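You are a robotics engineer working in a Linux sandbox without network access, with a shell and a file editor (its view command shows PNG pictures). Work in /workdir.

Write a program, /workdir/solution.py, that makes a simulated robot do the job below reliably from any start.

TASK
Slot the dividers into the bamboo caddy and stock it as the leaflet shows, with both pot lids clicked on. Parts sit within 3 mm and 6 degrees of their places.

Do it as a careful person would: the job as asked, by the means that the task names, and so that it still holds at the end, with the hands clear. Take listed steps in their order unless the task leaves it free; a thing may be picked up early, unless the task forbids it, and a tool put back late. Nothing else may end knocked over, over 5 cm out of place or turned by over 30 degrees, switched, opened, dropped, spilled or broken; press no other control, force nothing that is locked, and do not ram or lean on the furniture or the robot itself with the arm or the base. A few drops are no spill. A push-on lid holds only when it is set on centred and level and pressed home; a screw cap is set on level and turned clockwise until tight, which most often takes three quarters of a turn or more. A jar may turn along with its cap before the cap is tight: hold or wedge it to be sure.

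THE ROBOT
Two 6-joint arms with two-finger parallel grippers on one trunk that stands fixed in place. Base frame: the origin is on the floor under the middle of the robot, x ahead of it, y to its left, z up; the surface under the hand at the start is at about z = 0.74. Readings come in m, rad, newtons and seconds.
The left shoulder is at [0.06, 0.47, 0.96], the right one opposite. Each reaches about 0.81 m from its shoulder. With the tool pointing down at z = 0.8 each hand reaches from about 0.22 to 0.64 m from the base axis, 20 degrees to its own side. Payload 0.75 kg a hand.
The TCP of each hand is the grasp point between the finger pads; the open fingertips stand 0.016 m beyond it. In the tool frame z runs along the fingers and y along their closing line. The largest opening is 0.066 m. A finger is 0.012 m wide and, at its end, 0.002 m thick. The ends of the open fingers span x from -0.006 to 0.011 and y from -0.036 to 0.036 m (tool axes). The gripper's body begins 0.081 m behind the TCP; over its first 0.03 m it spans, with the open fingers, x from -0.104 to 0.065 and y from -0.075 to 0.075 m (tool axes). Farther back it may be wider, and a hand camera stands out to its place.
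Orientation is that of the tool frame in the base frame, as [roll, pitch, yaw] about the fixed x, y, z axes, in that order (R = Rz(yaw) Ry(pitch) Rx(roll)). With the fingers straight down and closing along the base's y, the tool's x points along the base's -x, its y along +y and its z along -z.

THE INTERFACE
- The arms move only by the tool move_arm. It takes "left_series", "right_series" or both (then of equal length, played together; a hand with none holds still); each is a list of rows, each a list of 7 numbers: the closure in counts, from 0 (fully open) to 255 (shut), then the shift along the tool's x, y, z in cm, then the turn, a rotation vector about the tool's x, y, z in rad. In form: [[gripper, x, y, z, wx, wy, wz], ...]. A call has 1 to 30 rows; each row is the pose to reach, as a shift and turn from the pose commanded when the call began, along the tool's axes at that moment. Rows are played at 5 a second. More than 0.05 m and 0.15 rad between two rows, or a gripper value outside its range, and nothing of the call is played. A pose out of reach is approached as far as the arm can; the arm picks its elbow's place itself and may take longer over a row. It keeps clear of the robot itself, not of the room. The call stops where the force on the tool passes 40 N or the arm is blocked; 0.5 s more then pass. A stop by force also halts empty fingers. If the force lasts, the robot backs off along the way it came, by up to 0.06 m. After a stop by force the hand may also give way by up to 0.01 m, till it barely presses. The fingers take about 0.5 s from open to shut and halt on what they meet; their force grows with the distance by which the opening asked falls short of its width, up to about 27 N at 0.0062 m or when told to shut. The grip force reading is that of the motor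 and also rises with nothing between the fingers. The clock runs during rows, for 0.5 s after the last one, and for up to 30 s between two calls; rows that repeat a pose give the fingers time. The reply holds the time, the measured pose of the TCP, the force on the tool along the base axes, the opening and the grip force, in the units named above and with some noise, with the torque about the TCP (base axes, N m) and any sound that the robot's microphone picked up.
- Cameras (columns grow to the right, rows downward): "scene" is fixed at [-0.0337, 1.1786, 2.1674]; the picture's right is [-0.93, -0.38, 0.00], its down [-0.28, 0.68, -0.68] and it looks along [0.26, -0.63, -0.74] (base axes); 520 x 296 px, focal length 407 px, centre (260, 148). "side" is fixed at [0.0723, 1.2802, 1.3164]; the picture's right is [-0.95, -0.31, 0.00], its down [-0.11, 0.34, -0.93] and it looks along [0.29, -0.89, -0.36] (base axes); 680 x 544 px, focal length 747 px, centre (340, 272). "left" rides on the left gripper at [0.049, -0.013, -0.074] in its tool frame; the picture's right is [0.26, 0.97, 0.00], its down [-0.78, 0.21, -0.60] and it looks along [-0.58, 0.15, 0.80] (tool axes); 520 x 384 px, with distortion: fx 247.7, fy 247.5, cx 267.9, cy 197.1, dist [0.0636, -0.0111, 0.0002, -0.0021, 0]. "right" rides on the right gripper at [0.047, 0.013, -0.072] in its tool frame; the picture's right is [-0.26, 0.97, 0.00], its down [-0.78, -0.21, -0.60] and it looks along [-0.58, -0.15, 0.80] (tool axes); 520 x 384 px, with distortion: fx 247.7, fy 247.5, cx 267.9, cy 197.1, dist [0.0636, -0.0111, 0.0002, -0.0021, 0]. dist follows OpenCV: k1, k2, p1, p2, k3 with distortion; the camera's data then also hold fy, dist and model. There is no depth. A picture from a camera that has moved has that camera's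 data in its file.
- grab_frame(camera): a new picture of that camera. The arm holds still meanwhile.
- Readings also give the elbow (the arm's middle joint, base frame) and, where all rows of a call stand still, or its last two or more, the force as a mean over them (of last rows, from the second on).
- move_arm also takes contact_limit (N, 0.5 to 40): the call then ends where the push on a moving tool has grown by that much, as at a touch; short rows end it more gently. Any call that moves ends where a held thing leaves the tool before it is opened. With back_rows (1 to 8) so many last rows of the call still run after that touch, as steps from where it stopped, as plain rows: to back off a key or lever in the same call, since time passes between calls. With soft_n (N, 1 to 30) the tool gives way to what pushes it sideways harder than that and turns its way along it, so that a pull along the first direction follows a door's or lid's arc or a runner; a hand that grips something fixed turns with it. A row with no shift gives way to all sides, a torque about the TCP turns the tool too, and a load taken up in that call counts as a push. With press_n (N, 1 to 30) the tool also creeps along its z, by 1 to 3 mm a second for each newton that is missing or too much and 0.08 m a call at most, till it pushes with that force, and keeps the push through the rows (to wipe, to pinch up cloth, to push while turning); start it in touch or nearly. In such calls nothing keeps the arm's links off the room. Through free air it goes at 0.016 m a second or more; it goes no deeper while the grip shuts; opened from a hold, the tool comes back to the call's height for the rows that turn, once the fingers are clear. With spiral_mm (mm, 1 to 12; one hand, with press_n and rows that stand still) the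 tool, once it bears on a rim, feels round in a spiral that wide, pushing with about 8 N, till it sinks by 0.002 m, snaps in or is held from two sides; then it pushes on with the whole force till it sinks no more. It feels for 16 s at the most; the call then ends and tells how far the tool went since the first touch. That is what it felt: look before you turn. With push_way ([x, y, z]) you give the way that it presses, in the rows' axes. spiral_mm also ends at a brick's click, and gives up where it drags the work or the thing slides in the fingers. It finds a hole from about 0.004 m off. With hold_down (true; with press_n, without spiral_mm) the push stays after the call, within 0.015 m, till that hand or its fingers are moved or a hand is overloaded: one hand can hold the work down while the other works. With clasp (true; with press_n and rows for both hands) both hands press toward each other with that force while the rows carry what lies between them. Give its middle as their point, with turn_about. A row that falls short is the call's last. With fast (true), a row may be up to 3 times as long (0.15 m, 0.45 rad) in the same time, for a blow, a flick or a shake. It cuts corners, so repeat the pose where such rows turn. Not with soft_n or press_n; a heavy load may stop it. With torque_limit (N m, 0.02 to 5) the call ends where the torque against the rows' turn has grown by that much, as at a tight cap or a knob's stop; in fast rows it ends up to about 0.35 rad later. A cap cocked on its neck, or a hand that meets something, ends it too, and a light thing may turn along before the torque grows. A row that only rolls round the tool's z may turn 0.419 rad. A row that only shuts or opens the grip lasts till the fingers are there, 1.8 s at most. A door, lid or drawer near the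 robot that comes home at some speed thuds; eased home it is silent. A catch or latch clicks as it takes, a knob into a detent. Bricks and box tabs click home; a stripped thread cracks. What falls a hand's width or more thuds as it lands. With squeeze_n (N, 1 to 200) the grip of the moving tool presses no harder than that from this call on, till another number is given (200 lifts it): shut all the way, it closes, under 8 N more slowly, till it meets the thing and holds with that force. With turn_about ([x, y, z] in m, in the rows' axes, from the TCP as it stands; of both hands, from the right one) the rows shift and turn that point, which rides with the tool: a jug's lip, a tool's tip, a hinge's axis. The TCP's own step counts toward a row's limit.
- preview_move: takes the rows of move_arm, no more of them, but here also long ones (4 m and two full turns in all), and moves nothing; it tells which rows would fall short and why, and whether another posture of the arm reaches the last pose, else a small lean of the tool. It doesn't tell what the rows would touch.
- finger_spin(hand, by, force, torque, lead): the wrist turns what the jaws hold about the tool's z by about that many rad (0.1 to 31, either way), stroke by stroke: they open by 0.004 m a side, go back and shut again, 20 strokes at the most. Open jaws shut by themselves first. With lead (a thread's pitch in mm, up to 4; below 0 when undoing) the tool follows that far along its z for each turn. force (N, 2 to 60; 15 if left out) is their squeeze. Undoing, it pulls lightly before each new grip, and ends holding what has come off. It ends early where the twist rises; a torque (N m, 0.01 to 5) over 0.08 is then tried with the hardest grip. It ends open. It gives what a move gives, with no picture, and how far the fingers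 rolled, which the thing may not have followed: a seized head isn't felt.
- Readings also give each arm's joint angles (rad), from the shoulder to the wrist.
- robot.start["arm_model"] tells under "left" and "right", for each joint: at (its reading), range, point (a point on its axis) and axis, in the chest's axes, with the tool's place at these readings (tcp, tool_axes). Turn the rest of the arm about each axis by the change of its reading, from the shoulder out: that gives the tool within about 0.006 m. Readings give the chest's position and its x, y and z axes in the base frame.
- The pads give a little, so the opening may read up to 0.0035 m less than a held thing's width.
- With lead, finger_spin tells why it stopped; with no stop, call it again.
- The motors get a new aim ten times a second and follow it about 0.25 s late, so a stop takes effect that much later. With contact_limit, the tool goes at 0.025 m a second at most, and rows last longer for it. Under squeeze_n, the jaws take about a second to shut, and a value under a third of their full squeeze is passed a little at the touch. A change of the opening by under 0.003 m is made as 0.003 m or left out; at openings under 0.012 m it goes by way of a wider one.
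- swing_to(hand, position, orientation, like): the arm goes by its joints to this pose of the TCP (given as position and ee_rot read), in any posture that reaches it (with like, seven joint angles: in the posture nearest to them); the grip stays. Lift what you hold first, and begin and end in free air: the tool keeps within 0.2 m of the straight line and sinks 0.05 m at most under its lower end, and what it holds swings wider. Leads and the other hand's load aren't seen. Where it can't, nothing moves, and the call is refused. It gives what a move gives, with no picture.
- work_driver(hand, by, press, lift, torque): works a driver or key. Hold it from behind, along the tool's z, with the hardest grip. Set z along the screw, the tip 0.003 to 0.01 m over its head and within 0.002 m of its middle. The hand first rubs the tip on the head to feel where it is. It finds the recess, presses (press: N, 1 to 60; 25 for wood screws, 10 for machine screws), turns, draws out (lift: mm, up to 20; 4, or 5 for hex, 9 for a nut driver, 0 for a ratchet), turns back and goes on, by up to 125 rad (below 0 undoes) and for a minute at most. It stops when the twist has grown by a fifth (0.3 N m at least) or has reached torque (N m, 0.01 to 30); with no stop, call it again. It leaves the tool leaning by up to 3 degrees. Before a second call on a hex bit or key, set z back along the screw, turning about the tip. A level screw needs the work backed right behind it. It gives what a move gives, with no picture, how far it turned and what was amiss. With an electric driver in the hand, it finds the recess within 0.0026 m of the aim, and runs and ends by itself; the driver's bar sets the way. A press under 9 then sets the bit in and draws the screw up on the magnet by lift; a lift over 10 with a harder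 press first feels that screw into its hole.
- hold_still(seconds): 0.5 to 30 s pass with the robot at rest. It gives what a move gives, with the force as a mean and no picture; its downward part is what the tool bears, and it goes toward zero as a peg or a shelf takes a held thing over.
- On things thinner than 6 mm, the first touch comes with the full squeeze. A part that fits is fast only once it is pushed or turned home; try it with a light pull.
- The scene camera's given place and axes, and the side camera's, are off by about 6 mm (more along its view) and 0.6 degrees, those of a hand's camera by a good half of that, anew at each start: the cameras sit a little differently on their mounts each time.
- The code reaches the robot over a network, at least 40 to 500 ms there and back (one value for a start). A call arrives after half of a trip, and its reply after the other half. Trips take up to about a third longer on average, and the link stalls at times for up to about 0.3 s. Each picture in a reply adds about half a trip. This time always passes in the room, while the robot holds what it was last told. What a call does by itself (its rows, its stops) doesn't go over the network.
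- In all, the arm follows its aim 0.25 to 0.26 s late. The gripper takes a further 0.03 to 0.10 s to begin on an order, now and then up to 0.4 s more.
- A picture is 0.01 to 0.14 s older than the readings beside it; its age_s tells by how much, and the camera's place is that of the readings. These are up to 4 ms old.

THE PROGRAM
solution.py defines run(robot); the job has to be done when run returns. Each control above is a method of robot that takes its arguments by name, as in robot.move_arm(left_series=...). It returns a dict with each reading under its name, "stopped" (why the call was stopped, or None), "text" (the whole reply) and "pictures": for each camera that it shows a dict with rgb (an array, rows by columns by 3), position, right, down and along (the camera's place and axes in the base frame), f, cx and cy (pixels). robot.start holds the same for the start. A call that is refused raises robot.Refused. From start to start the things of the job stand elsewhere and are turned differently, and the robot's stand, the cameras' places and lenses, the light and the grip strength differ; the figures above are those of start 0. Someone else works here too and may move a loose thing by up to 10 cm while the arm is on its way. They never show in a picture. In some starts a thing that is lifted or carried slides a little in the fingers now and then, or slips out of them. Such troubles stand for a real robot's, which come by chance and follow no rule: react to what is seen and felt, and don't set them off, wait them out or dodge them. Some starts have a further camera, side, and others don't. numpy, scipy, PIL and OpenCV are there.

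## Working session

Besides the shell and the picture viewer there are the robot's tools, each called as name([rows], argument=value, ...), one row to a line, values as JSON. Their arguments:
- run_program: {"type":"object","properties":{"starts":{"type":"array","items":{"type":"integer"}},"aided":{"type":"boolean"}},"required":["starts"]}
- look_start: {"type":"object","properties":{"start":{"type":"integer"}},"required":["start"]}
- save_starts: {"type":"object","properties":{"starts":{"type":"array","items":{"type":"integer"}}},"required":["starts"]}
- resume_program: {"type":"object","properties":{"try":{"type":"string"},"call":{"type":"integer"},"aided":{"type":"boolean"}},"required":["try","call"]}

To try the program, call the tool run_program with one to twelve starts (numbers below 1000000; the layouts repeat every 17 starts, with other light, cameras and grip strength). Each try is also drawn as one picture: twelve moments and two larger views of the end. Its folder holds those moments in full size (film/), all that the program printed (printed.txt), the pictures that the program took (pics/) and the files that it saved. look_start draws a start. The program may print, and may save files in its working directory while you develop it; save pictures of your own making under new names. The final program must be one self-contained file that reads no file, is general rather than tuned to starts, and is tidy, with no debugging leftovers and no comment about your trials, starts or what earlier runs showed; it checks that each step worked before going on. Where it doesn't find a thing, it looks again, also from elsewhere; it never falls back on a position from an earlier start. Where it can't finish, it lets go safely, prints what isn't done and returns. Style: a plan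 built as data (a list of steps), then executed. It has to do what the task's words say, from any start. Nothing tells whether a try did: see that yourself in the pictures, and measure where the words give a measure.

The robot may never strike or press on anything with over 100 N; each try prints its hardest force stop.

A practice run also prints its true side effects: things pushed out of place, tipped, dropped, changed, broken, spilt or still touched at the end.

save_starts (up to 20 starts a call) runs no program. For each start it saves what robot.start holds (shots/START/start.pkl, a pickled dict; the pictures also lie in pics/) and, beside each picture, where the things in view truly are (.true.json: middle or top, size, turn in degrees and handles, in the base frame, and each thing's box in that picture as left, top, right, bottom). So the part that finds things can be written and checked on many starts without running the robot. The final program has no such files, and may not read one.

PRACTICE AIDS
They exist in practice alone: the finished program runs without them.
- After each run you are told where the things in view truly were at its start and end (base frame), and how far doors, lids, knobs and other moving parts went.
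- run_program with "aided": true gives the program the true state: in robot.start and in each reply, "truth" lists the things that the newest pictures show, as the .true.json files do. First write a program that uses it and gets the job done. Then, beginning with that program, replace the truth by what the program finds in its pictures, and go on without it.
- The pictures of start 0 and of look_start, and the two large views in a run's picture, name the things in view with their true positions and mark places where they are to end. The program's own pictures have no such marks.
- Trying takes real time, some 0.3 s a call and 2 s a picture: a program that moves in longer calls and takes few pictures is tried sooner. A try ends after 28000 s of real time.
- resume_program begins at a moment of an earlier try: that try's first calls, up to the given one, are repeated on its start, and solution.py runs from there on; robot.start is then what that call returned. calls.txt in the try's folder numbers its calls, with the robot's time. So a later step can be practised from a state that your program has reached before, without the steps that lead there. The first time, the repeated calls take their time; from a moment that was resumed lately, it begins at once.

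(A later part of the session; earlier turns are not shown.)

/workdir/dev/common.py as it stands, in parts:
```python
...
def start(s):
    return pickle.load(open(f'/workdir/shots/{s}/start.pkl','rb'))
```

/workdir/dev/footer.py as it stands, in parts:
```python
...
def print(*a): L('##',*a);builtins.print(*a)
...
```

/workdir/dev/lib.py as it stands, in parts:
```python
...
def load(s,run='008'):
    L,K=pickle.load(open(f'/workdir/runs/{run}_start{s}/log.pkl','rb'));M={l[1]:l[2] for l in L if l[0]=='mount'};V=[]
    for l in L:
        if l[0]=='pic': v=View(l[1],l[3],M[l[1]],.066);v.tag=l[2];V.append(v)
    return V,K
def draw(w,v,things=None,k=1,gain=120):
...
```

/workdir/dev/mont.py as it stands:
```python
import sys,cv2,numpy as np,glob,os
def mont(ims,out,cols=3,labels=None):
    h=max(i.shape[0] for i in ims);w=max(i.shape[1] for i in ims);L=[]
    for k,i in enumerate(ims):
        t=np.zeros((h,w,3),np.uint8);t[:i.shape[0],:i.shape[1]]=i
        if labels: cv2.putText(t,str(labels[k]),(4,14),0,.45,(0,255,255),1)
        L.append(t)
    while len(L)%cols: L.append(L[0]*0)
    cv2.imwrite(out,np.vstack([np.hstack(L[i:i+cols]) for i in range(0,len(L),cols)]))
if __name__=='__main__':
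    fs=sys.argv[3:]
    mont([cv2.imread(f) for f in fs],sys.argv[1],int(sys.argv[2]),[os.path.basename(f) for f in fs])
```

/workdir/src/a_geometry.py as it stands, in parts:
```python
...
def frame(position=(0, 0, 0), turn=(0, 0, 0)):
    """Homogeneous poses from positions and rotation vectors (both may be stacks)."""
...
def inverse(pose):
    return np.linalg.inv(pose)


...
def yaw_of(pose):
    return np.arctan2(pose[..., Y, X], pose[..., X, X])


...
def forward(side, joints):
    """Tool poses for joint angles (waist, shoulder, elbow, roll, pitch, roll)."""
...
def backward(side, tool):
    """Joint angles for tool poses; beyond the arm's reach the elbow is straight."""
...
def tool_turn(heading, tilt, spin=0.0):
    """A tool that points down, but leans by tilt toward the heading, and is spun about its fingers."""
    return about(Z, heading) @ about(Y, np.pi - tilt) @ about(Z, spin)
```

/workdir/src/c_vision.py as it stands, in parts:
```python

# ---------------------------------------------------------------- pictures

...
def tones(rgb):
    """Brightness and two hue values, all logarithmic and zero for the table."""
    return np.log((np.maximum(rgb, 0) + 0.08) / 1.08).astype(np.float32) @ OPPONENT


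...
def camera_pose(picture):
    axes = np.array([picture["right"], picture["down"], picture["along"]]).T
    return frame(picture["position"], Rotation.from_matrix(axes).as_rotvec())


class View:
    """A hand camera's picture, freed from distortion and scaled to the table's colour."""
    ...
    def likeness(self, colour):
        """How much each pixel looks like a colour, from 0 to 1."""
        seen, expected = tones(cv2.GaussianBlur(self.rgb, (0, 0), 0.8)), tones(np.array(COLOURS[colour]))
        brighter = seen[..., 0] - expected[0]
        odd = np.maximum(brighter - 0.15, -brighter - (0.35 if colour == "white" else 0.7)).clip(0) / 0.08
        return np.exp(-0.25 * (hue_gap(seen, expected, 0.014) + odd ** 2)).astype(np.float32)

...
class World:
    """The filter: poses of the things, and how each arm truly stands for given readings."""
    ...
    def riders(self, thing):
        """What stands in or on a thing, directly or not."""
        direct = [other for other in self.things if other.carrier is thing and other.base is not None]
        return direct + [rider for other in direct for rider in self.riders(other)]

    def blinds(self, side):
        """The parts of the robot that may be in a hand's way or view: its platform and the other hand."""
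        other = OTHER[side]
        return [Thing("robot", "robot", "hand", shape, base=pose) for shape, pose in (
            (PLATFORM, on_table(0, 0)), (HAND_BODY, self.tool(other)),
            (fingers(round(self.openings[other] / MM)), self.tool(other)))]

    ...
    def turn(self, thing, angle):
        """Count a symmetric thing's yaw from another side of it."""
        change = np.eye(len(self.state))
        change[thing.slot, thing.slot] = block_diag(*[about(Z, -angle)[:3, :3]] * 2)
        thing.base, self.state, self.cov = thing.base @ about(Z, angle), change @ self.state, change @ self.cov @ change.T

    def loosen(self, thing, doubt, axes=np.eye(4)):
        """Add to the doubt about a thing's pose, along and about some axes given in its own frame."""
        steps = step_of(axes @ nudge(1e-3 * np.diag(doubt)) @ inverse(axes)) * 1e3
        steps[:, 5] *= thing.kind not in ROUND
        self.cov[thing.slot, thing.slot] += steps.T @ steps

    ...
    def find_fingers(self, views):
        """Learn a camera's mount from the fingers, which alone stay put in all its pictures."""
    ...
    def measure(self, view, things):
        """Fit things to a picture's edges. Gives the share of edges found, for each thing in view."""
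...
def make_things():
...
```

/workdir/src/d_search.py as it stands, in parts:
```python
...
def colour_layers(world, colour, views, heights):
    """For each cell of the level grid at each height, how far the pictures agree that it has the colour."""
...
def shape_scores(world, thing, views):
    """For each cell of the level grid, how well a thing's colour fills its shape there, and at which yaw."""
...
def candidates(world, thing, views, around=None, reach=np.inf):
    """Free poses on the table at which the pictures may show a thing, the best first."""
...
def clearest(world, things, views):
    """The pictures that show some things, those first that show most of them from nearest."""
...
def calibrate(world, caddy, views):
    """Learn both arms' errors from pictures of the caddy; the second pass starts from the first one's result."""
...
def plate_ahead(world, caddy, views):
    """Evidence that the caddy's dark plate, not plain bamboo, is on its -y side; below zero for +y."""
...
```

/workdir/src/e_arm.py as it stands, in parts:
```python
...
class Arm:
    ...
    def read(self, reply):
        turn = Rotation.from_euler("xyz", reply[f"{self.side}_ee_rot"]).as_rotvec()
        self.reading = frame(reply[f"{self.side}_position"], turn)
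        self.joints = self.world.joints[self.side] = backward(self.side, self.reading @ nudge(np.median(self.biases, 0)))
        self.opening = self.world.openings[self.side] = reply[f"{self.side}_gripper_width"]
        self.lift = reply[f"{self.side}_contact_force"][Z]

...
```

View /workdir/pics/a.png

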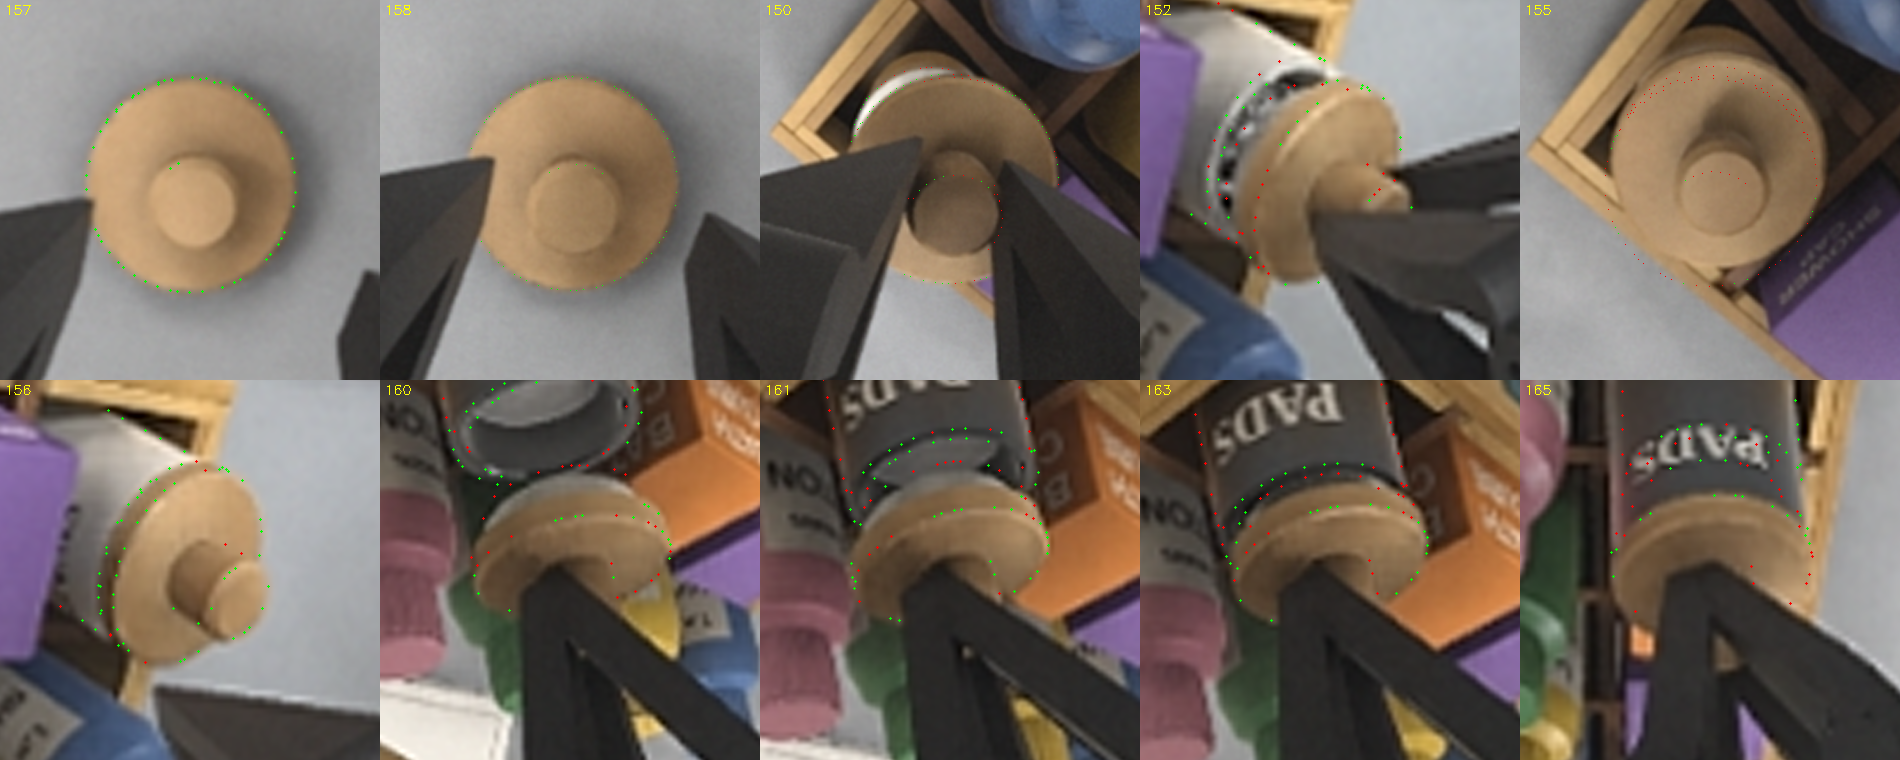

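```bash
cd /workdir && sed -n '184,422p' runs/018_start9/log.txt | grep "PICK\|PLACE\|rel\|refit\|fingers\|text" | sed 's/\(longd\|shortd[123]\|shortrest\|longrest\)=[0-9]* //g' | cut -c1-150; python - <<'E'
import pickle,numpy as np,sys
sys.path.insert(0,'dev')
from lib import *
M=pickle.load(open('runs/018_start9/moves.pkl','rb'))
P=[m for m in M if len(m)==5]
i=[k for k,m in enumerate(P) if m[3][2]>14]
print(i)
for k in range(len(P)):
    if any(0<=j-k<5 for j in i[8:]) and k<i[8]+60: print(k,forward(P[k][0],P[k][1])[:3,3]*1000,P[k][3],P[k][4])
E
```

```text
PICK shampoo left tilt 37 v [-3.7 6.5 91.7] call 303 t 684.6
    fingers -> 22.2 12.4
PLACE shampoo caddy [-76.5 25.5 8.0] call 317
  look 73 l shampoo=59 lotion=37 | rel [-1.2 0.2 58.6 0.8 1.4 0.2] hand [-0.2 -1.1 0.7 0.9] | err [-2.7 1.0 0.1] tilt 1 z [66.0 157.0]
  look 74 r shampoo=77 | rel [-0.7 -0.1 59.3 0.2 1.0 0.1] hand [0.1 -1.3 1.2 0.5] | err [-3.2 0.8 0.8] tilt 1 z [66.0 157.0]
  look 75 r shampoo=81 | rel [-1.2 -0.1 27.8 -0.3 -0.1 0.3] hand [0.1 -1.2 1.4 0.3] | err [-3.1 0.2 1.3] tilt 1 z [35.0 126.0]
  look 76 r shampoo=57 | rel [0.8 -1.0 -0.5 0.2 0.2 0.1] hand [-0.5 -0.2 0.7 0.7] | err [-3.0 0.7 0.0] tilt 0 z [8.0 98.0]
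  look 77 l shampoo=70 | rel [-0.4 -0.8 -0.5 -0.0 -0.1 0.1] | err [-3.5 0.3 0.0] tilt 0 z [8.0 98.0]
  look 78 r shampoo=51 | rel [-0.2 -1.1 -0.5 0.0 -0.0 0.1] | err [-3.4 0.1 -0.0] tilt 0 z [8.0 98.0]
PICK conditioner left tilt 44 v [-4.6 8.0 91.3] call 336 t 760.7
    fingers -> 22.2 12.8
PLACE conditioner caddy [-25.5 25.5 8.0] call 351
  look 81 l conditioner=47 | rel [-1.4 -0.6 60.0 0.3 1.1 0.4] hand [-0.6 0.5 0.4 0.6] | err [-3.0 0.3 0.4] tilt 1 z [67.0 158.0]
  look 82 r conditioner=78 | rel [-0.5 -1.4 60.2 -0.1 0.9 0.2] hand [-0.1 -0.1 0.7 0.3] | err [-2.7 0.4 0.7] tilt 1 z [67.0 158.0]
  look 83 r conditioner=73 | rel [2.3 -0.4 26.8 -0.6 -0.8 0.0] hand [0.5 -1.1 1.2 -0.2] | err [-2.7 0.0 1.2] tilt 1 z [34.0 125.0]
  look 84 r conditioner=69 | rel [-0.3 -1.8 0.2 0.2 0.3 0.2] hand [-0.1 -0.0 0.7 0.1] | err [-3.2 -0.2 0.6] tilt 0 z [8.0 98.0]
  look 85 r conditioner=80 | rel [1.2 0.8 -0.2 0.6 -0.2 0.4] hand [-0.2 0.1 0.3 0.3] | err [-3.0 0.5 0.3] tilt 0 z [8.0 98.0]
  look 86 r conditioner=76 | rel [0.6 2.0 -0.4 1.3 -0.1 0.5] hand [-0.5 0.7 -0.1 0.6] | err [-2.9 0.3 0.0] tilt 1 z [8.0 98.0]
  look 87 r conditioner=84 | rel [-0.4 -1.0 -0.5 -0.5 -0.1 0.3] hand [-0.3 0.3 -0.3 0.5] | err [-2.6 0.9 -0.1] tilt 1 z [8.0 99.0]
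  look 88 l conditioner=67 lotion=22 | rel [-1.3 -0.7 -0.5 1.4 0.9 0.3] | err [-2.3 1.0 -0.1] tilt 0 z [8.0 98.0]
  look 89 r conditioner=62 | rel [-1.3 -0.6 -0.3 1.2 0.9 0.3] | err [-2.7 0.7 0.1] tilt 0 z [8.0 98.0]
PICK shower gel right tilt 44 v [-2.4 -8.9 91.3] call 380 t 857.8
    fingers -> 22.2 12.7
PLACE shower gel caddy [25.5 25.5 8.0] call 394
  look 92 r conditioner=44 showergel=52 | rel [-2.0 -0.9 50.1 -0.6 1.2 -0.5] hand [-1.2 1.4 0.2 0.8] | err [-2.4 -0.0 0.4] tilt 2 z [57.0 149.0]
  look 93 l showergel=96 | rel [-2.1 -2.0 50.3 -0.9 1.2 -0.5] hand [-1.3 0.8 0.3 0.8] | err [-2.4 -0.4 0.7] tilt 2 z [57.0 149.0]
  look 94 l showergel=70 | rel [0.9 -0.2 24.6 -0.2 -0.0 -0.1] hand [-1.3 0.8 0.0 0.8] | err [-2.4 -0.1 -0.0] tilt 1 z [32.0 123.0]
  look 95 l showergel=80 | rel [0.4 0.3 -0.2 -0.1 -0.1 0.3] hand [-1.4 0.5 -0.0 0.9] | err [-2.9 -0.6 0.2] tilt 1 z [8.0 98.0]
  look 96 r showergel=63 | rel [-0.0 0.8 0.2 0.6 -0.2 0.3] | err [-3.3 -1.5 0.5] tilt 0 z [8.0 98.0]
  look 97 l showergel=88 | rel [0.0 1.0 -0.2 0.3 -0.1 0.3] | err [-3.1 -0.6 0.2] tilt 0 z [8.0 98.0]
PICK lotion left tilt 12 v [-1.7 1.0 91.0] call 415 t 942.4
    fingers -> 22.2 12.9
PLACE lotion caddy [76.5 25.5 8.0] call 429
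  look 100 l lotion=60 | rel [0.9 -0.7 53.2 -0.6 -1.0 0.1] hand [1.5 -0.6 -2.4 -1.3] | err [-2.9 0.3 0.4] tilt 0 z [61.0 151.0]
  look 101 r lotion=91 | rel [0.8 -0.6 53.5 -0.5 -1.0 0.1] hand [1.4 -0.6 -2.2 -1.2] | err [-2.8 0.4 0.8] tilt 0 z [61.0 151.0]
  look 102 r lotion=90 | rel [-2.3 1.7 26.8 0.7 1.5 0.1] hand [0.5 0.0 -2.3 -0.3] | err [-2.3 0.8 0.1] tilt 2 z [34.0 125.0]
  look 103 r lotion=93 | rel [0.5 0.4 -0.3 0.4 0.5 -0.2] hand [0.1 0.3 -2.6 0.1] | err [-2.2 0.4 -0.1] tilt 0 z [8.0 98.0]
  look 104 l lotion=78 | rel [0.1 0.0 -0.6 0.2 0.7 -0.2] | err [-2.3 1.0 -0.3] tilt 0 z [8.0 98.0]
  look 105 r lotion=89 | rel [0.3 0.1 -0.7 0.3 0.6 -0.2] | err [-2.3 0.8 -0.5] tilt 0 z [8.0 98.0]
PICK shower cap box left tilt 0 v [0.0 0.0 63.0] call 447 t 1016.2
    fingers -> 39.3 4.0
PLACE shower cap box caddy [-25.5 -25.5 8.0] call 462
  look 108 l showercapbox=78 | rel [-0.3 1.7 55.3 2.4 0.3 0.1] hand [0.2 0.8 -3.7 -0.1] | err [-4.1 -0.1 -0.3] tilt 2 z [64.0 125.0]
  look 109 r showercapbox=85 | rel [-0.6 2.1 56.2 2.4 0.4 -0.0] hand [0.1 1.1 -3.1 0.0] | err [-3.7 -0.1 0.5] tilt 2 z [64.0 125.0]
  look 110 r showercapbox=75 | rel [0.7 1.9 28.1 0.1 -0.2 0.0] hand [0.0 1.3 -2.7 0.0] | err [-3.0 -0.2 0.5] tilt 0 z [36.0 96.0]
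  look 111 r showercapbox=63 | rel [0.5 0.7 0.3 0.0 0.1 0.1] hand [0.1 1.5 -2.5 -0.0] | err [-3.1 -0.1 0.6] tilt 0 z [8.0 68.0]
  look 112 l showercapbox=82 | rel [0.5 1.4 0.0 1.2 -0.3 0.3] | err [-2.5 -1.0 0.4] tilt 0 z [8.0 68.0]
  look 113 r showercapbox=76 | rel [0.4 1.2 -0.0 1.1 -0.2 0.2] | err [-2.8 -0.9 0.3] tilt 0 z [8.0 68.0]
PICK bath cube box right tilt 0 v [0.0 0.0 63.0] call 482 t 1098.8
    fingers -> 39.6 4.5
PLACE bath cube box None [260.0 0.0 740.0] call 497
  look 116 r bathcubebox=84 | rel [-0.4 2.4 16.0 1.8 0.1 -0.0] hand [0.0 0.4 -4.1 -0.0] | err [-2.0 -2.0 -1.0] tilt 2 z [16.0 78.0]
  look 117 l bathcubebox=93 | rel [-0.9 2.1 16.5 1.7 0.2 -0.0] hand [-0.1 0.3 -3.9 0.1] | err [-2.3 -2.3 -0.5] tilt 2 z [16.0 78.0]
  look 118 l bathcubebox=90 | rel [0.9 0.8 -0.7 -0.5 -0.0 -0.2] hand [-0.1 -0.9 -4.7 0.1] | err [-1.8 -3.6 -0.7] tilt 1 z [0.0 61.0]
  look 119 r bathcubebox=94 | rel [1.0 1.9 -0.6 -0.7 0.1 -0.1] | err [-2.3 -2.6 -0.6] tilt 0 z [0.0 60.0]
  look 120 l bathcubebox=99 | rel [1.1 1.7 -0.7 -0.8 -0.0 -0.1] | err [-2.1 -2.6 -0.7] tilt 0 z [0.0 60.0]
PICK bath cube box left tilt 0 v [0.0 0.0 66.0] call 511 t 1185.2
    fingers -> 39.6 4.8
PLACE bath cube box caddy [25.5 -25.5 8.0] call 525
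  look 123 l bathcubebox=63 | rel [0.7 -1.5 59.6 0.1 0.2 0.4] hand [0.2 -0.1 -0.1 -0.1] | err [-2.9 -0.1 -0.2] tilt 0 z [68.0 128.0]
  look 124 r bathcubebox=87 | rel [0.9 -1.5 59.9 0.1 0.1 0.4] hand [0.3 -0.2 0.1 -0.1] | err [-2.5 0.1 0.2] tilt 0 z [68.0 128.0]
  look 125 r bathcubebox=77 | rel [-0.9 -0.5 27.6 0.2 0.3 -0.2] hand [0.3 0.1 0.1 -0.1] | err [-2.6 -0.6 -0.1] tilt 0 z [36.0 96.0]
  look 126 r bathcubebox=72 | rel [0.7 1.6 -0.2 1.0 -0.3 -0.2] hand [0.3 0.4 0.2 -0.1] | err [-2.1 -0.0 0.1] tilt 1 z [8.0 68.0]
  look 127 r bathcubebox=67 | rel [-1.6 -1.3 -0.4 -0.9 0.1 -0.1] hand [0.3 -0.7 0.2 -0.1] | err [-2.3 -0.3 -0.1] tilt 0 z [8.0 68.0]
  look 128 r bathcubebox=64 | rel [-0.4 0.3 -0.6 -0.2 0.0 0.1] hand [0.4 -0.6 0.2 -0.1] | err [-2.4 -0.1 -0.4] tilt 0 z [8.0 68.0]
  look 129 l bathcubebox=76 | rel [-0.6 0.3 -0.4 -0.6 -0.1 0.4] | err [-2.6 -0.1 -0.2] tilt 0 z [8.0 68.0]
  look 130 r bathcubebox=82 | rel [-0.7 0.3 -0.4 -0.6 0.0 0.3] | err [-2.6 -0.3 -0.2] tilt 0 z [8.0 68.0]
PICK swab pot left tilt 12 v [-1.9 -1.1 61.6] call 550 t 1270.7
    fingers -> 39.6 9.9
PLACE swab pot caddy [-76.5 -25.5 8.0] call 564
  look 133 l swabpot=74 | rel [-0.0 2.1 58.5 1.0 -0.5 -0.1] hand [0.7 0.8 -0.5 -0.6] | err [-2.9 -0.6 1.0] tilt 1 z [66.0 124.0]
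  look 134 r swabpot=82 | rel [-0.2 2.1 58.7 1.0 -0.4 -0.1] hand [0.6 0.8 -0.4 -0.6] | err [-2.9 -0.5 1.1] tilt 1 z [66.0 124.0]
  look 135 r swabpot=78 | rel [-1.3 -2.6 25.6 -1.0 0.8 -0.1] hand [0.4 0.7 -0.6 -0.3] | err [-3.6 0.1 1.1] tilt 1 z [33.0 92.0]
  look 136 r swabpot=76 | rel [-0.2 -1.0 0.2 -0.6 0.9 -0.3] hand [-0.5 0.1 -0.6 0.4] | err [-3.3 -0.2 0.6] tilt 0 z [8.0 66.0]
  look 137 l swabpot=93 | rel [0.6 -1.0 0.5 -0.2 0.3 -0.3] | err [-3.1 0.5 1.0] tilt 0 z [8.0 66.0]
  look 138 r swabpot=80 | rel [0.8 -1.0 0.3 -0.2 0.2 -0.3] | err [-3.3 0.3 0.7] tilt 0 z [8.0 66.0]
PICK pad pot left tilt 12 v [1.9 -1.1 61.6] call 585 t 1352.6
    fingers -> 38.7 10.0
PLACE pad pot caddy [76.5 -25.5 8.0] call 600
  look 141 l padpot=54 | rel [-1.0 -1.0 54.8 -0.2 0.4 0.1] hand [0.1 -0.2 0.6 0.2] | err [-2.8 -0.5 0.9] tilt 0 z [62.0 120.0]
  look 142 r padpot=79 | rel [-1.3 -0.9 54.7 -0.1 0.7 0.1] hand [-0.2 -0.1 0.6 0.4] | err [-2.6 -0.2 0.9] tilt 0 z [62.0 120.0]
  look 143 r padpot=45 | rel [-0.6 -0.6 26.8 -0.6 0.0 0.0] hand [0.3 -0.4 0.7 -0.0] | err [-3.0 -0.4 0.9] tilt 0 z [34.0 92.0]
  look 144 r  | rel [0.5 -1.6 0.6 -0.5 0.0 -0.2] hand [0.3 -0.4 0.7 -0.0] | err [-3.3 -0.5 0.7] tilt 0 z [8.0 66.0]
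  look 145 r  | rel [-0.1 -0.2 0.9 0.0 0.2 -0.1] hand [0.3 -0.4 0.7 -0.0] | err [-3.0 -0.0 1.0] tilt 0 z [8.0 66.0]
  look 146 l padpot=60 | rel [-0.7 0.5 1.1 0.5 1.0 -0.1] | err [-2.5 0.1 1.2] tilt 0 z [8.0 66.0]
  look 147 r padpot=61 | rel [-0.6 0.4 1.2 0.3 0.9 -0.1] | err [-2.5 0.0 1.4] tilt 0 z [8.0 66.0]
PICK lid 1 left tilt 12 ^ [-2.2 0.0 31.4] call 624 t 1444.1
    fingers -> 15.0 33.0
[94, 417, 418, 419, 420, 421, 422, 423, 424, 425, 454, 455, 456, 457, 458, 459, 460, 576, 577, 578, 579, 580, 581]
420 [391.37 231.69 829.93] [15.3, -5.9, 23.2] [0.38, 0.14, -0.08]
421 [390.87 231.59 829.73] [7.1, 1.4, 22.4] [-0.14, -0.45, -0.22]
422 [389.77 232.09 828.53] [11.6, -1.5, 23.6] [0.12, -0.28, -0.17]
423 [389.57 231.99 828.43] [15.0, -5.2, 26.2] [-0.02, -0.31, -0.21]
424 [389.37 231.89 828.23] [15.6, -5.4, 29.8] [0.13, -0.25, -0.18]
425 [388.97 231.59 828.23] [16.8, -3.9, 32.0] [0.02, -0.43, -0.2]
450 [379.66  81.43 832.87] [-3.3, 5.4, 3.2] [-0.26, -0.2, -0.08]
451 [379.36  81.53 832.56] [0.1, -1.0, 7.4] [-0.08, -0.09, -0.06]
452 [379.26  81.63 832.46] [6.2, -8.1, 11.5] [0.15, 0.11, 0.04]
453 [379.26  82.63 831.66] [-1.5, 2.4, 13.0] [-0.34, -0.3, -0.08]
454 [378.86  83.13 831.76] [2.4, -1.5, 15.0] [-0.36, -0.31, -0.12]
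455 [378.56  83.24 831.46] [3.8, -5.4, 19.0] [-0.11, -0.18, -0.03]
456 [378.36  83.64 830.76] [9.0, -11.4, 18.7] [-0.02, -0.19, -0.06]
457 [377.36  84.04 829.46] [11.5, -15.0, 20.8] [0.2, 0.08, -0.03]
458 [377.16  84.24 829.16] [11.1, -14.4, 24.0] [-0.11, -0.16, -0.04]
459 [377.16  84.34 828.96] [8.9, -11.4, 23.8] [-0.4, -0.36, -0.17]
460 [377.16  84.44 828.96] [14.7, -17.7, 28.2] [-0.09, -0.2, -0.08]
```

```bash
cd /workdir && ls runs/018_start2/pics | head -8; ls runs/018_start2/pics | wc -l; cat runs/018_start2/pics/$(ls runs/018_start2/pics | grep json | sed -n 6p); head -3 runs/018_start2/log.txt; du -sh runs; df -h /workdir | tail -1; cat dev/mont.py; cd dev; python - <<'E'
import glob,cv2
from mont import mont
F=sorted(glob.glob('/workdir/runs/018_start2/pics/*.png'))
F=[f for f in F if '000_' not in f][:24]
mont([cv2.resize(cv2.imread(f),None,fx=.6,fy=.6,interpolation=cv2.INTER_AREA) for f in F],'/workdir/pics/a.png',6,[f[-13:-4] for f in F])
E
```

```text
000_left.json
000_left.png
000_right.json
000_right.png
000_scene.json
000_scene.png
000_side.json
000_side.png
632
{"position": [0.4576, 0.3139, 1.1034], "right": [-0.9329, 0.2578, -0.2515], "down": [0.0468, 0.7793, 0.625], "along": [0.3572, 0.5713, -0.739], "f": 247.7, "cx": 267.9, "cy": 197.1, "fy": 247.5, "dist": [0.0636, -0.0111, 0.0002, -0.0021, 0], "model": "radial", "age_s": 0.031}SURVEY missing ['long rest', 'long divider', 'short rest', 'short divider 1', 'short divider 2', 'short divider 3'] call 132
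SEARCH long rest call 132
## Trying again, as the long rest isn't found.
1.5G	runs
/dev/vda        252G  3.0G   79G   4% /
import sys,cv2,numpy as np,glob,os
def mont(ims,out,cols=3,labels=None):
    h=max(i.shape[0] for i in ims);w=max(i.shape[1] for i in ims);L=[]
    for k,i in enumerate(ims):
        t=np.zeros((h,w,3),np.uint8);t[:i.shape[0],:i.shape[1]]=i
        if labels: cv2.putText(t,str(labels[k]),(4,14),0,.45,(0,255,255),1)
        L.append(t)
    while len(L)%cols: L.append(L[0]*0)
    cv2.imwrite(out,np.vstack([np.hstack(L[i:i+cols]) for i in range(0,len(L),cols)]))
if __name__=='__main__':
    fs=sys.argv[3:]
    mont([cv2.imread(f) for f in fs],sys.argv[1],int(sys.argv[2]),[os.path.basename(f) for f in fs])
```

View /workdir/pics/a.png

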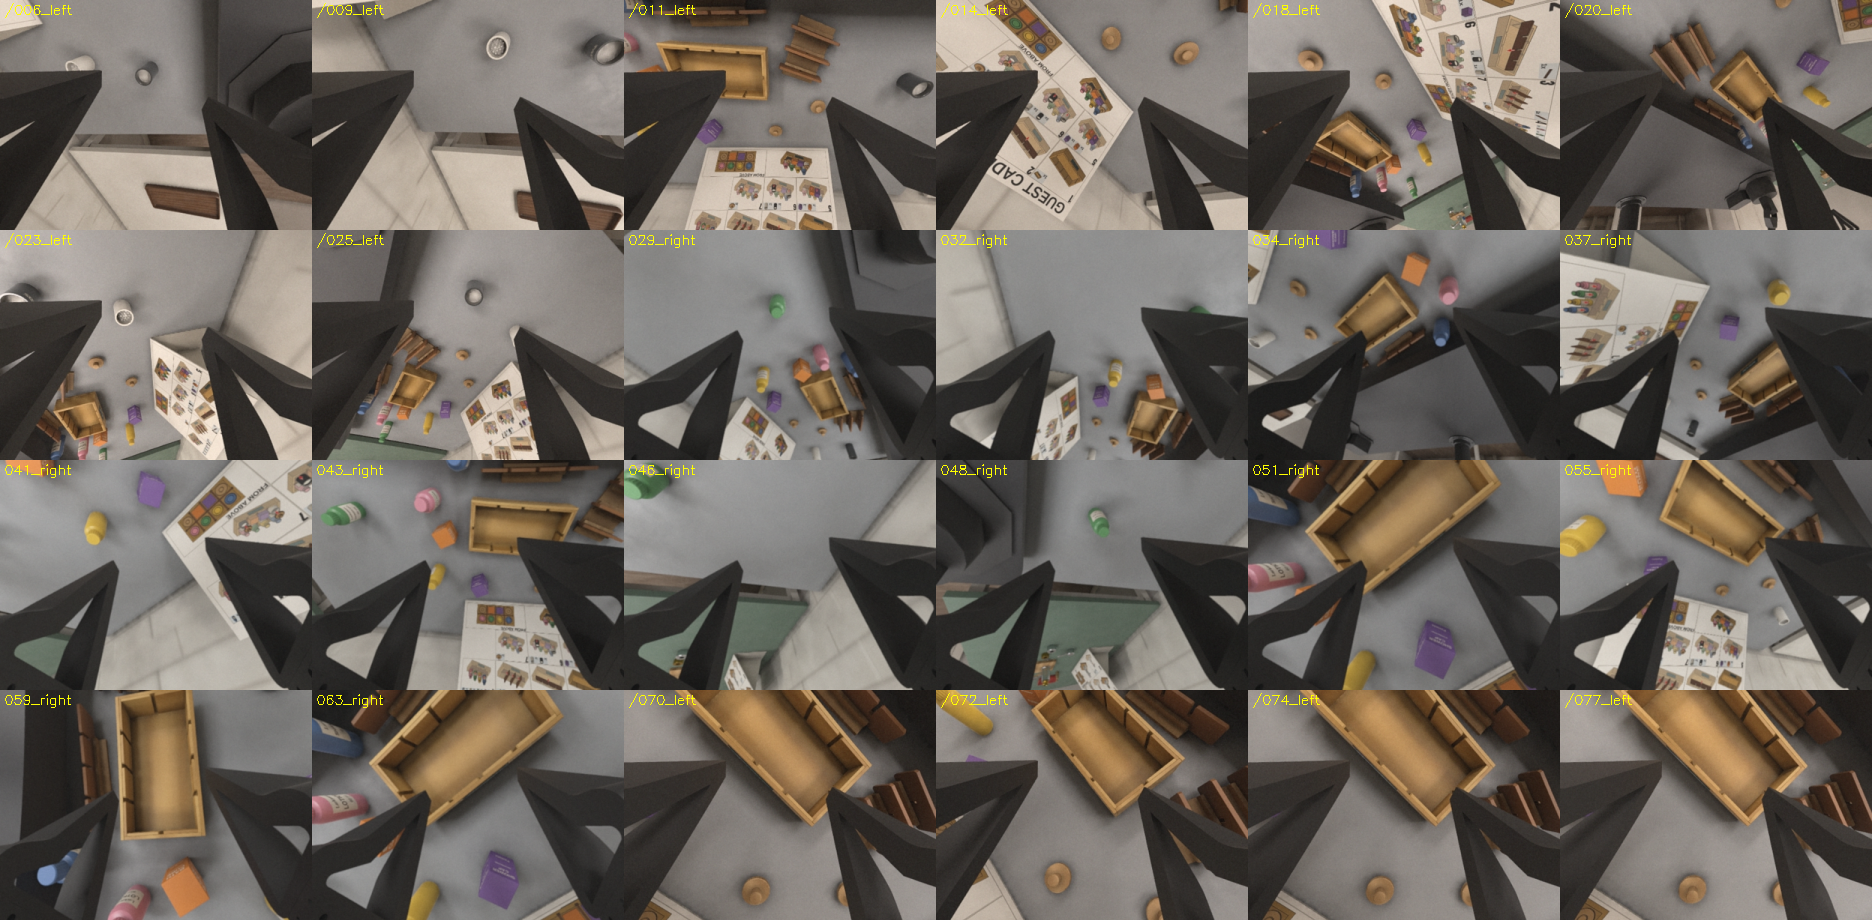

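```bash
cd /workdir/dev && cat common.py && cat > sv.py <<'E'
from lib import *
import json
def mounts(run):
    p=glob.glob(f'/workdir/runs/{run}/mounts.pkl')
    if p: return pickle.load(open(p[0],'rb'))
    S=pickle.load(open(f'/workdir/shots/{run.split("start")[1]}/start.pkl','rb'))
    return {s:inverse(frame(S[s+'_position'],Rotation.from_euler('xyz',S[s+'_ee_rot']).as_rotvec()))@camera_pose(S['pictures'][s]) for s in SIDES}
def views(run,lo,hi):
    M=mounts(run);w=World(make_things());V=[]
    for s in SIDES: w.joints[s]=backward(s,frame((0.27,0.5*SIDES[s],1.05))@tool_turn(0,0));w.openings[s]=.066
    for f in sorted(glob.glob(f'/workdir/runs/{run}/pics/*.png'),key=lambda f:int(os.path.basename(f).split('_')[0])):
        n,side=os.path.basename(f)[:-4].split('_')
        if lo<=int(n)<=hi:
            p=json.load(open(f[:-3]+'json'));p['rgb']=cv2.imread(f)[...,::-1];v=View(side,p,M[side],.066,w.blinds(side));v.tag=int(n);V.append(v)
    return w,V
def truth(s):
    import common;return common.truth(s%17)
def base(run):
    w,V=views(run,1,400);V=V[:24];T={t.name:t for t in w.things}
    for t in w.things:
        if t.kind=='divider': w.loosen(t,IN_REST)
    for s in SIDES: w.find_fingers([v for v in V[:16] if v.side==s])
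    for t in (T['leaflet'],T['caddy']):
        for pose in itertools.islice(candidates(w,t,V[:16]),1): w.put(t,pose,ON_TABLE)
    ok=calibrate(w,T['caddy'],V)
    if plate_ahead(w,T['caddy'],V)<0: w.turn(T['caddy'],np.pi)
    return w,T,V,ok
if __name__=='__main__':
    w,T,V,ok=base(sys.argv[1]);print(ok,w.pose(T['caddy'])[:3,3],yaw_of(w.pose(T['caddy']))/DEG);ims=[]
    for name in sys.argv[2:]:
        t=T[name];C=list(candidates(w,t,V));print(name,[(c[:2,3].round(3).tolist(),round(yaw_of(c)/DEG)) for c in C])
        w.put(t,C[0],ON_TABLE);g=[t]+w.riders(t)
        for v in clearest(w,g,V)[:5]:
            print(v.tag,{a.name:round(float(b),2) for a,b in w.measure(v,g).items()},w.pose(t)[:2,3]*1000,yaw_of(w.pose(t))/DEG);ims.append(draw(w,v,g,1,250)[:300,70:450])
    mont(ims,'/workdir/pics/a.png',5)
E
python sv.py 018_start2 "long rest" "short rest"
```

```text
import json,glob,pickle
import numpy as np
def truth(s):
    T={}
    for f in sorted(glob.glob(f'/workdir/shots/{s}/pics/*.true.json')):
        for t in json.load(open(f))['things']:
            T[(t['name'],tuple(t['centre']))]=t
    return [T[k] for k in sorted(T)]
def start(s):
    return pickle.load(open(f'/workdir/shots/{s}/start.pkl','rb'))
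True [ 0.33 -0.04  0.74] 89.727829306813
long rest [([0.216, -0.096], 92), ([0.216, -0.124], 92), ([0.344, 0.184], 64), ([0.224, -0.148], 96)]
34 {'long rest': 0.13, 'long divider': 0.14} [216. -96.] 92.0
63 {'long rest': 0.31, 'long divider': 0.05} [216. -96.] 92.0
51 {'long rest': 0.35, 'long divider': 0.05} [216. -96.] 92.0
29 {'long rest': 0.13, 'long divider': 0.16} [216. -96.] 92.0
43 {'long rest': 0.08, 'long divider': 0.18} [216. -96.] 92.0
short rest [([0.252, -0.096], 84), ([0.356, 0.128], 72), ([0.344, 0.156], 108), ([0.644, -0.044], 8)]
34 {'short rest': 0.23, 'short divider 1': 0.56, 'short divider 2': 0.05, 'short divider 3': 0.0} [248.77 -94.02] 88.68624823330207
63 {'short rest': 0.39, 'short divider 1': 0.25, 'short divider 2': 0.15, 'short divider 3': 0.0} [248.77 -94.02] 88.68624823330207
59 {'short rest': 0.25, 'short divider 1': 0.38, 'short divider 2': 0.15, 'short divider 3': 0.0} [248.77 -94.02] 88.68624823330207
51 {'short rest': 0.34, 'short divider 1': 0.24, 'short divider 2': 0.13, 'short divider 3': 0.0} [248.77 -94.02] 88.68624823330207
29 {'short rest': 0.0, 'short divider 1': 0.37, 'short divider 2': 0.0, 'short divider 3': 0.0} [248.77 -94.02] 88.68624823330207
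```

View /workdir/pics/a.png

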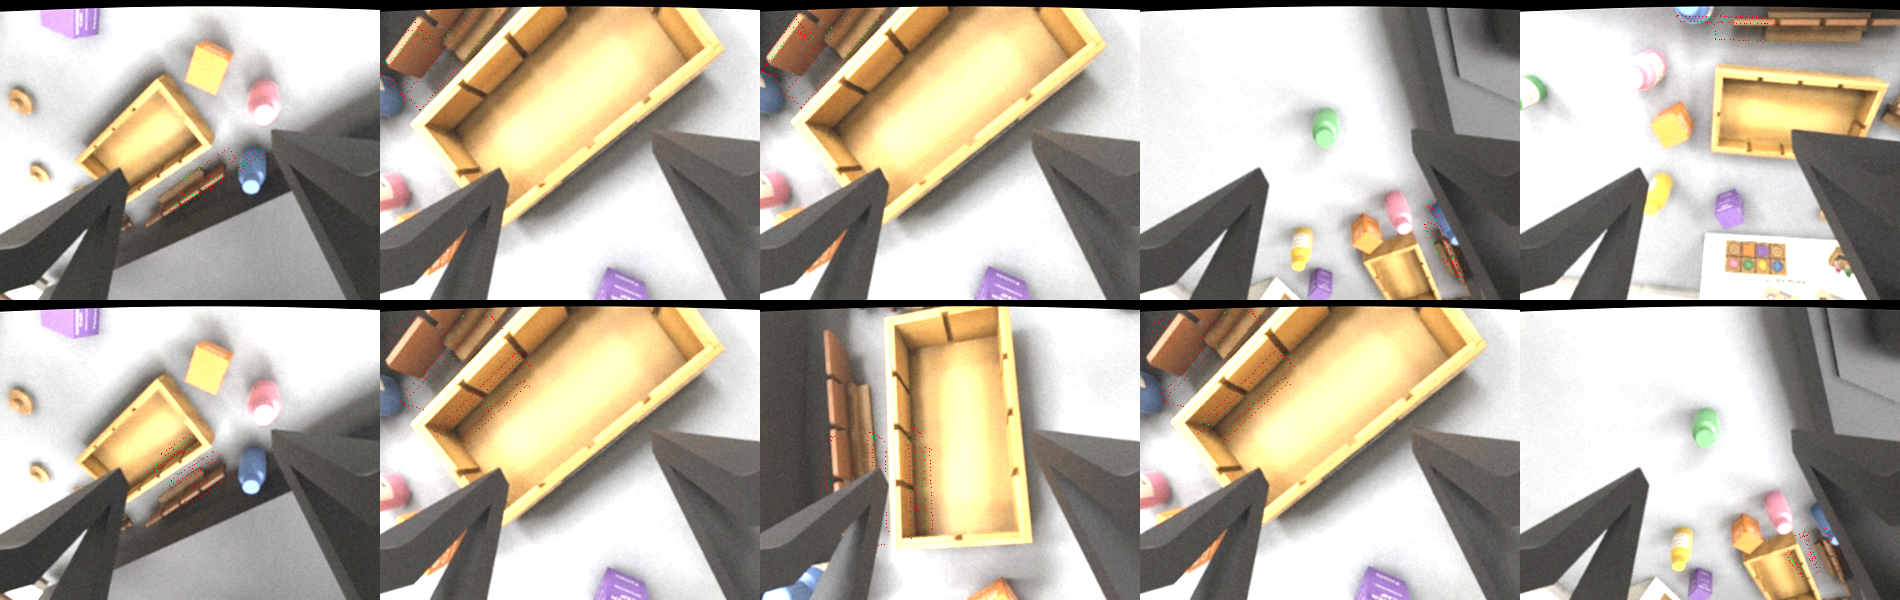

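```bash
cd /workdir/dev && python - <<'E'
from sv import *
w,V=views('018_start2',1,64);ims=[]
print(tones(np.array(COLOURS['walnut'])),tones(np.array(COLOURS['beech'])),tones(np.array(COLOURS['bamboo'])))
for v in V:
    if v.tag in(11,20,34,43,59):
        ims+=[np.clip(v.rgb[...,::-1]*200,0,255).astype(np.uint8)[:260,70:450]]
for v in V:
    if v.tag in(11,20,34,43,59):
        ims+=[np.dstack([v.likeness('walnut')*255]*3).astype(np.uint8)[:260,70:450]]
mont(ims,'/workdir/pics/a.png',5)
v=[v for v in V if v.tag==59][0];b=cv2.GaussianBlur(v.rgb,(0,0),1.2)
for p in((140,60),(146,110),(150,170),(172,130),(120,100),(185,60),(400,100)): print(p,b[p[1],p[0]],tones(b[p[1],p[0]]))
v=[v for v in V if v.tag==11][0];b=cv2.GaussianBlur(v.rgb,(0,0),1.2)
for p in((320,40),(315,70),(305,110),(170,20),(170,35),(170,55),(400,40),(400,100)): print(p,b[p[1],p[0]],tones(b[p[1],p[0]]))
E
```

```text
[-0.43  0.27  0.4 ] [-0.13  0.2   0.39] [-0.12  0.23  0.53]
(140, 60) [0.77 0.55 0.41] [-0.52  0.3   0.4 ]
(146, 110) [0.66 0.44 0.3 ] [-0.72  0.36  0.5 ]
(150, 170) [0.68 0.44 0.29] [-0.72  0.37  0.54]
(172, 130) [0.54 0.41 0.3 ] [-0.8   0.22  0.38]
(120, 100) [0.28 0.28 0.26] [-1.11  0.02  0.05]
(185, 60) [0.82 0.82 0.81] [-0.18  0.    0.01]
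(400, 100) [1.02 1.02 1.02] [ 0.02 -0.   -0.01]
(320, 40) [0.73 0.61 0.49] [-0.46  0.16  0.28]
(315, 70) [0.53 0.42 0.31] [-0.78  0.19  0.34]
(305, 110) [0.77 0.62 0.45] [-0.46  0.2   0.37]
(170, 20) [0.49 0.4  0.29] [-0.84  0.18  0.33]
(170, 35) [0.5  0.38 0.28] [-0.85  0.22  0.36]
(170, 55) [0.67 0.65 0.63] [-0.4   0.03  0.04]
(400, 40) [0.7  0.69 0.69] [-0.33  0.01  0.01]
(400, 100) [1.1  1.12 1.12] [ 0.1  -0.01 -0.01]
```

View /workdir/pics/a.png

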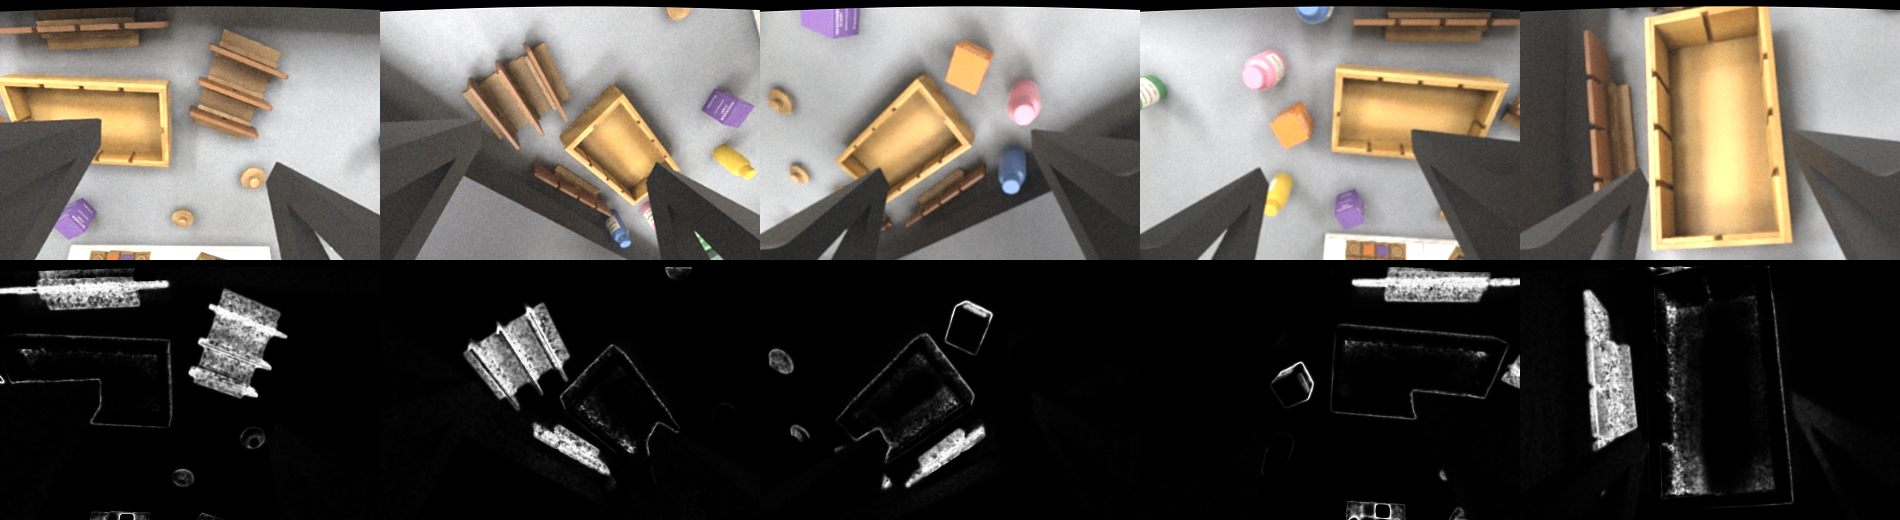

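```bash
cd /workdir/dev && python - <<'E'
from sv import *
w,T,V,ok=base('018_start2')
print(w.pose(T['leaflet'])[:3,3],yaw_of(w.pose(T['leaflet']))/DEG,[ (k['name'],k['centre'],k['yaw'],k['size']) for k in truth(2) if 'leaf' in k['name'] or 'card' in k['name']],{k['name'] for k in truth(2)})
t=T['leaflet'];t.base=None
s,y=shape_scores(w,t,V[:16]);print(s.max())
L=colour_layers(w,'white',V[:16],.09*np.array([.2,.45,.7,.92]))
ims=[np.dstack([np.clip((L[...,i]+.4)*255,0,255)]*3).astype(np.uint8) for i in range(4)]+[np.dstack([np.clip(s*800,0,255)]*3).astype(np.uint8)]
ims+=[cv2.resize(np.dstack([v.likeness('white')*255]*3).astype(np.uint8),None,fx=.4,fy=.4) for v in (V[2],V[3],V[11])]
mont(ims,'/workdir/pics/a.png',8)
for s in range(17): print(s,[ (k['centre'],k['yaw']) for k in truth(s) if 'leaf' in k['name']][:1],end='')
E
```

```text
[0.24 0.12 0.74] -90.00000000124281 [] {'cotton pad pot', 'bamboo caddy', 'pot lid', 'shower cap box', 'swab pot', 'mini lotion', 'slotted rest', 'short divider', 'mini shampoo', 'mini shower gel', 'bath cube box', 'long divider', 'mini conditioner'}
0.119414404
0 []1 []2 []3 []4 []5 []6 []7 []8 []9 []10 []11 []12 []13 []14 []15 []16 []
```

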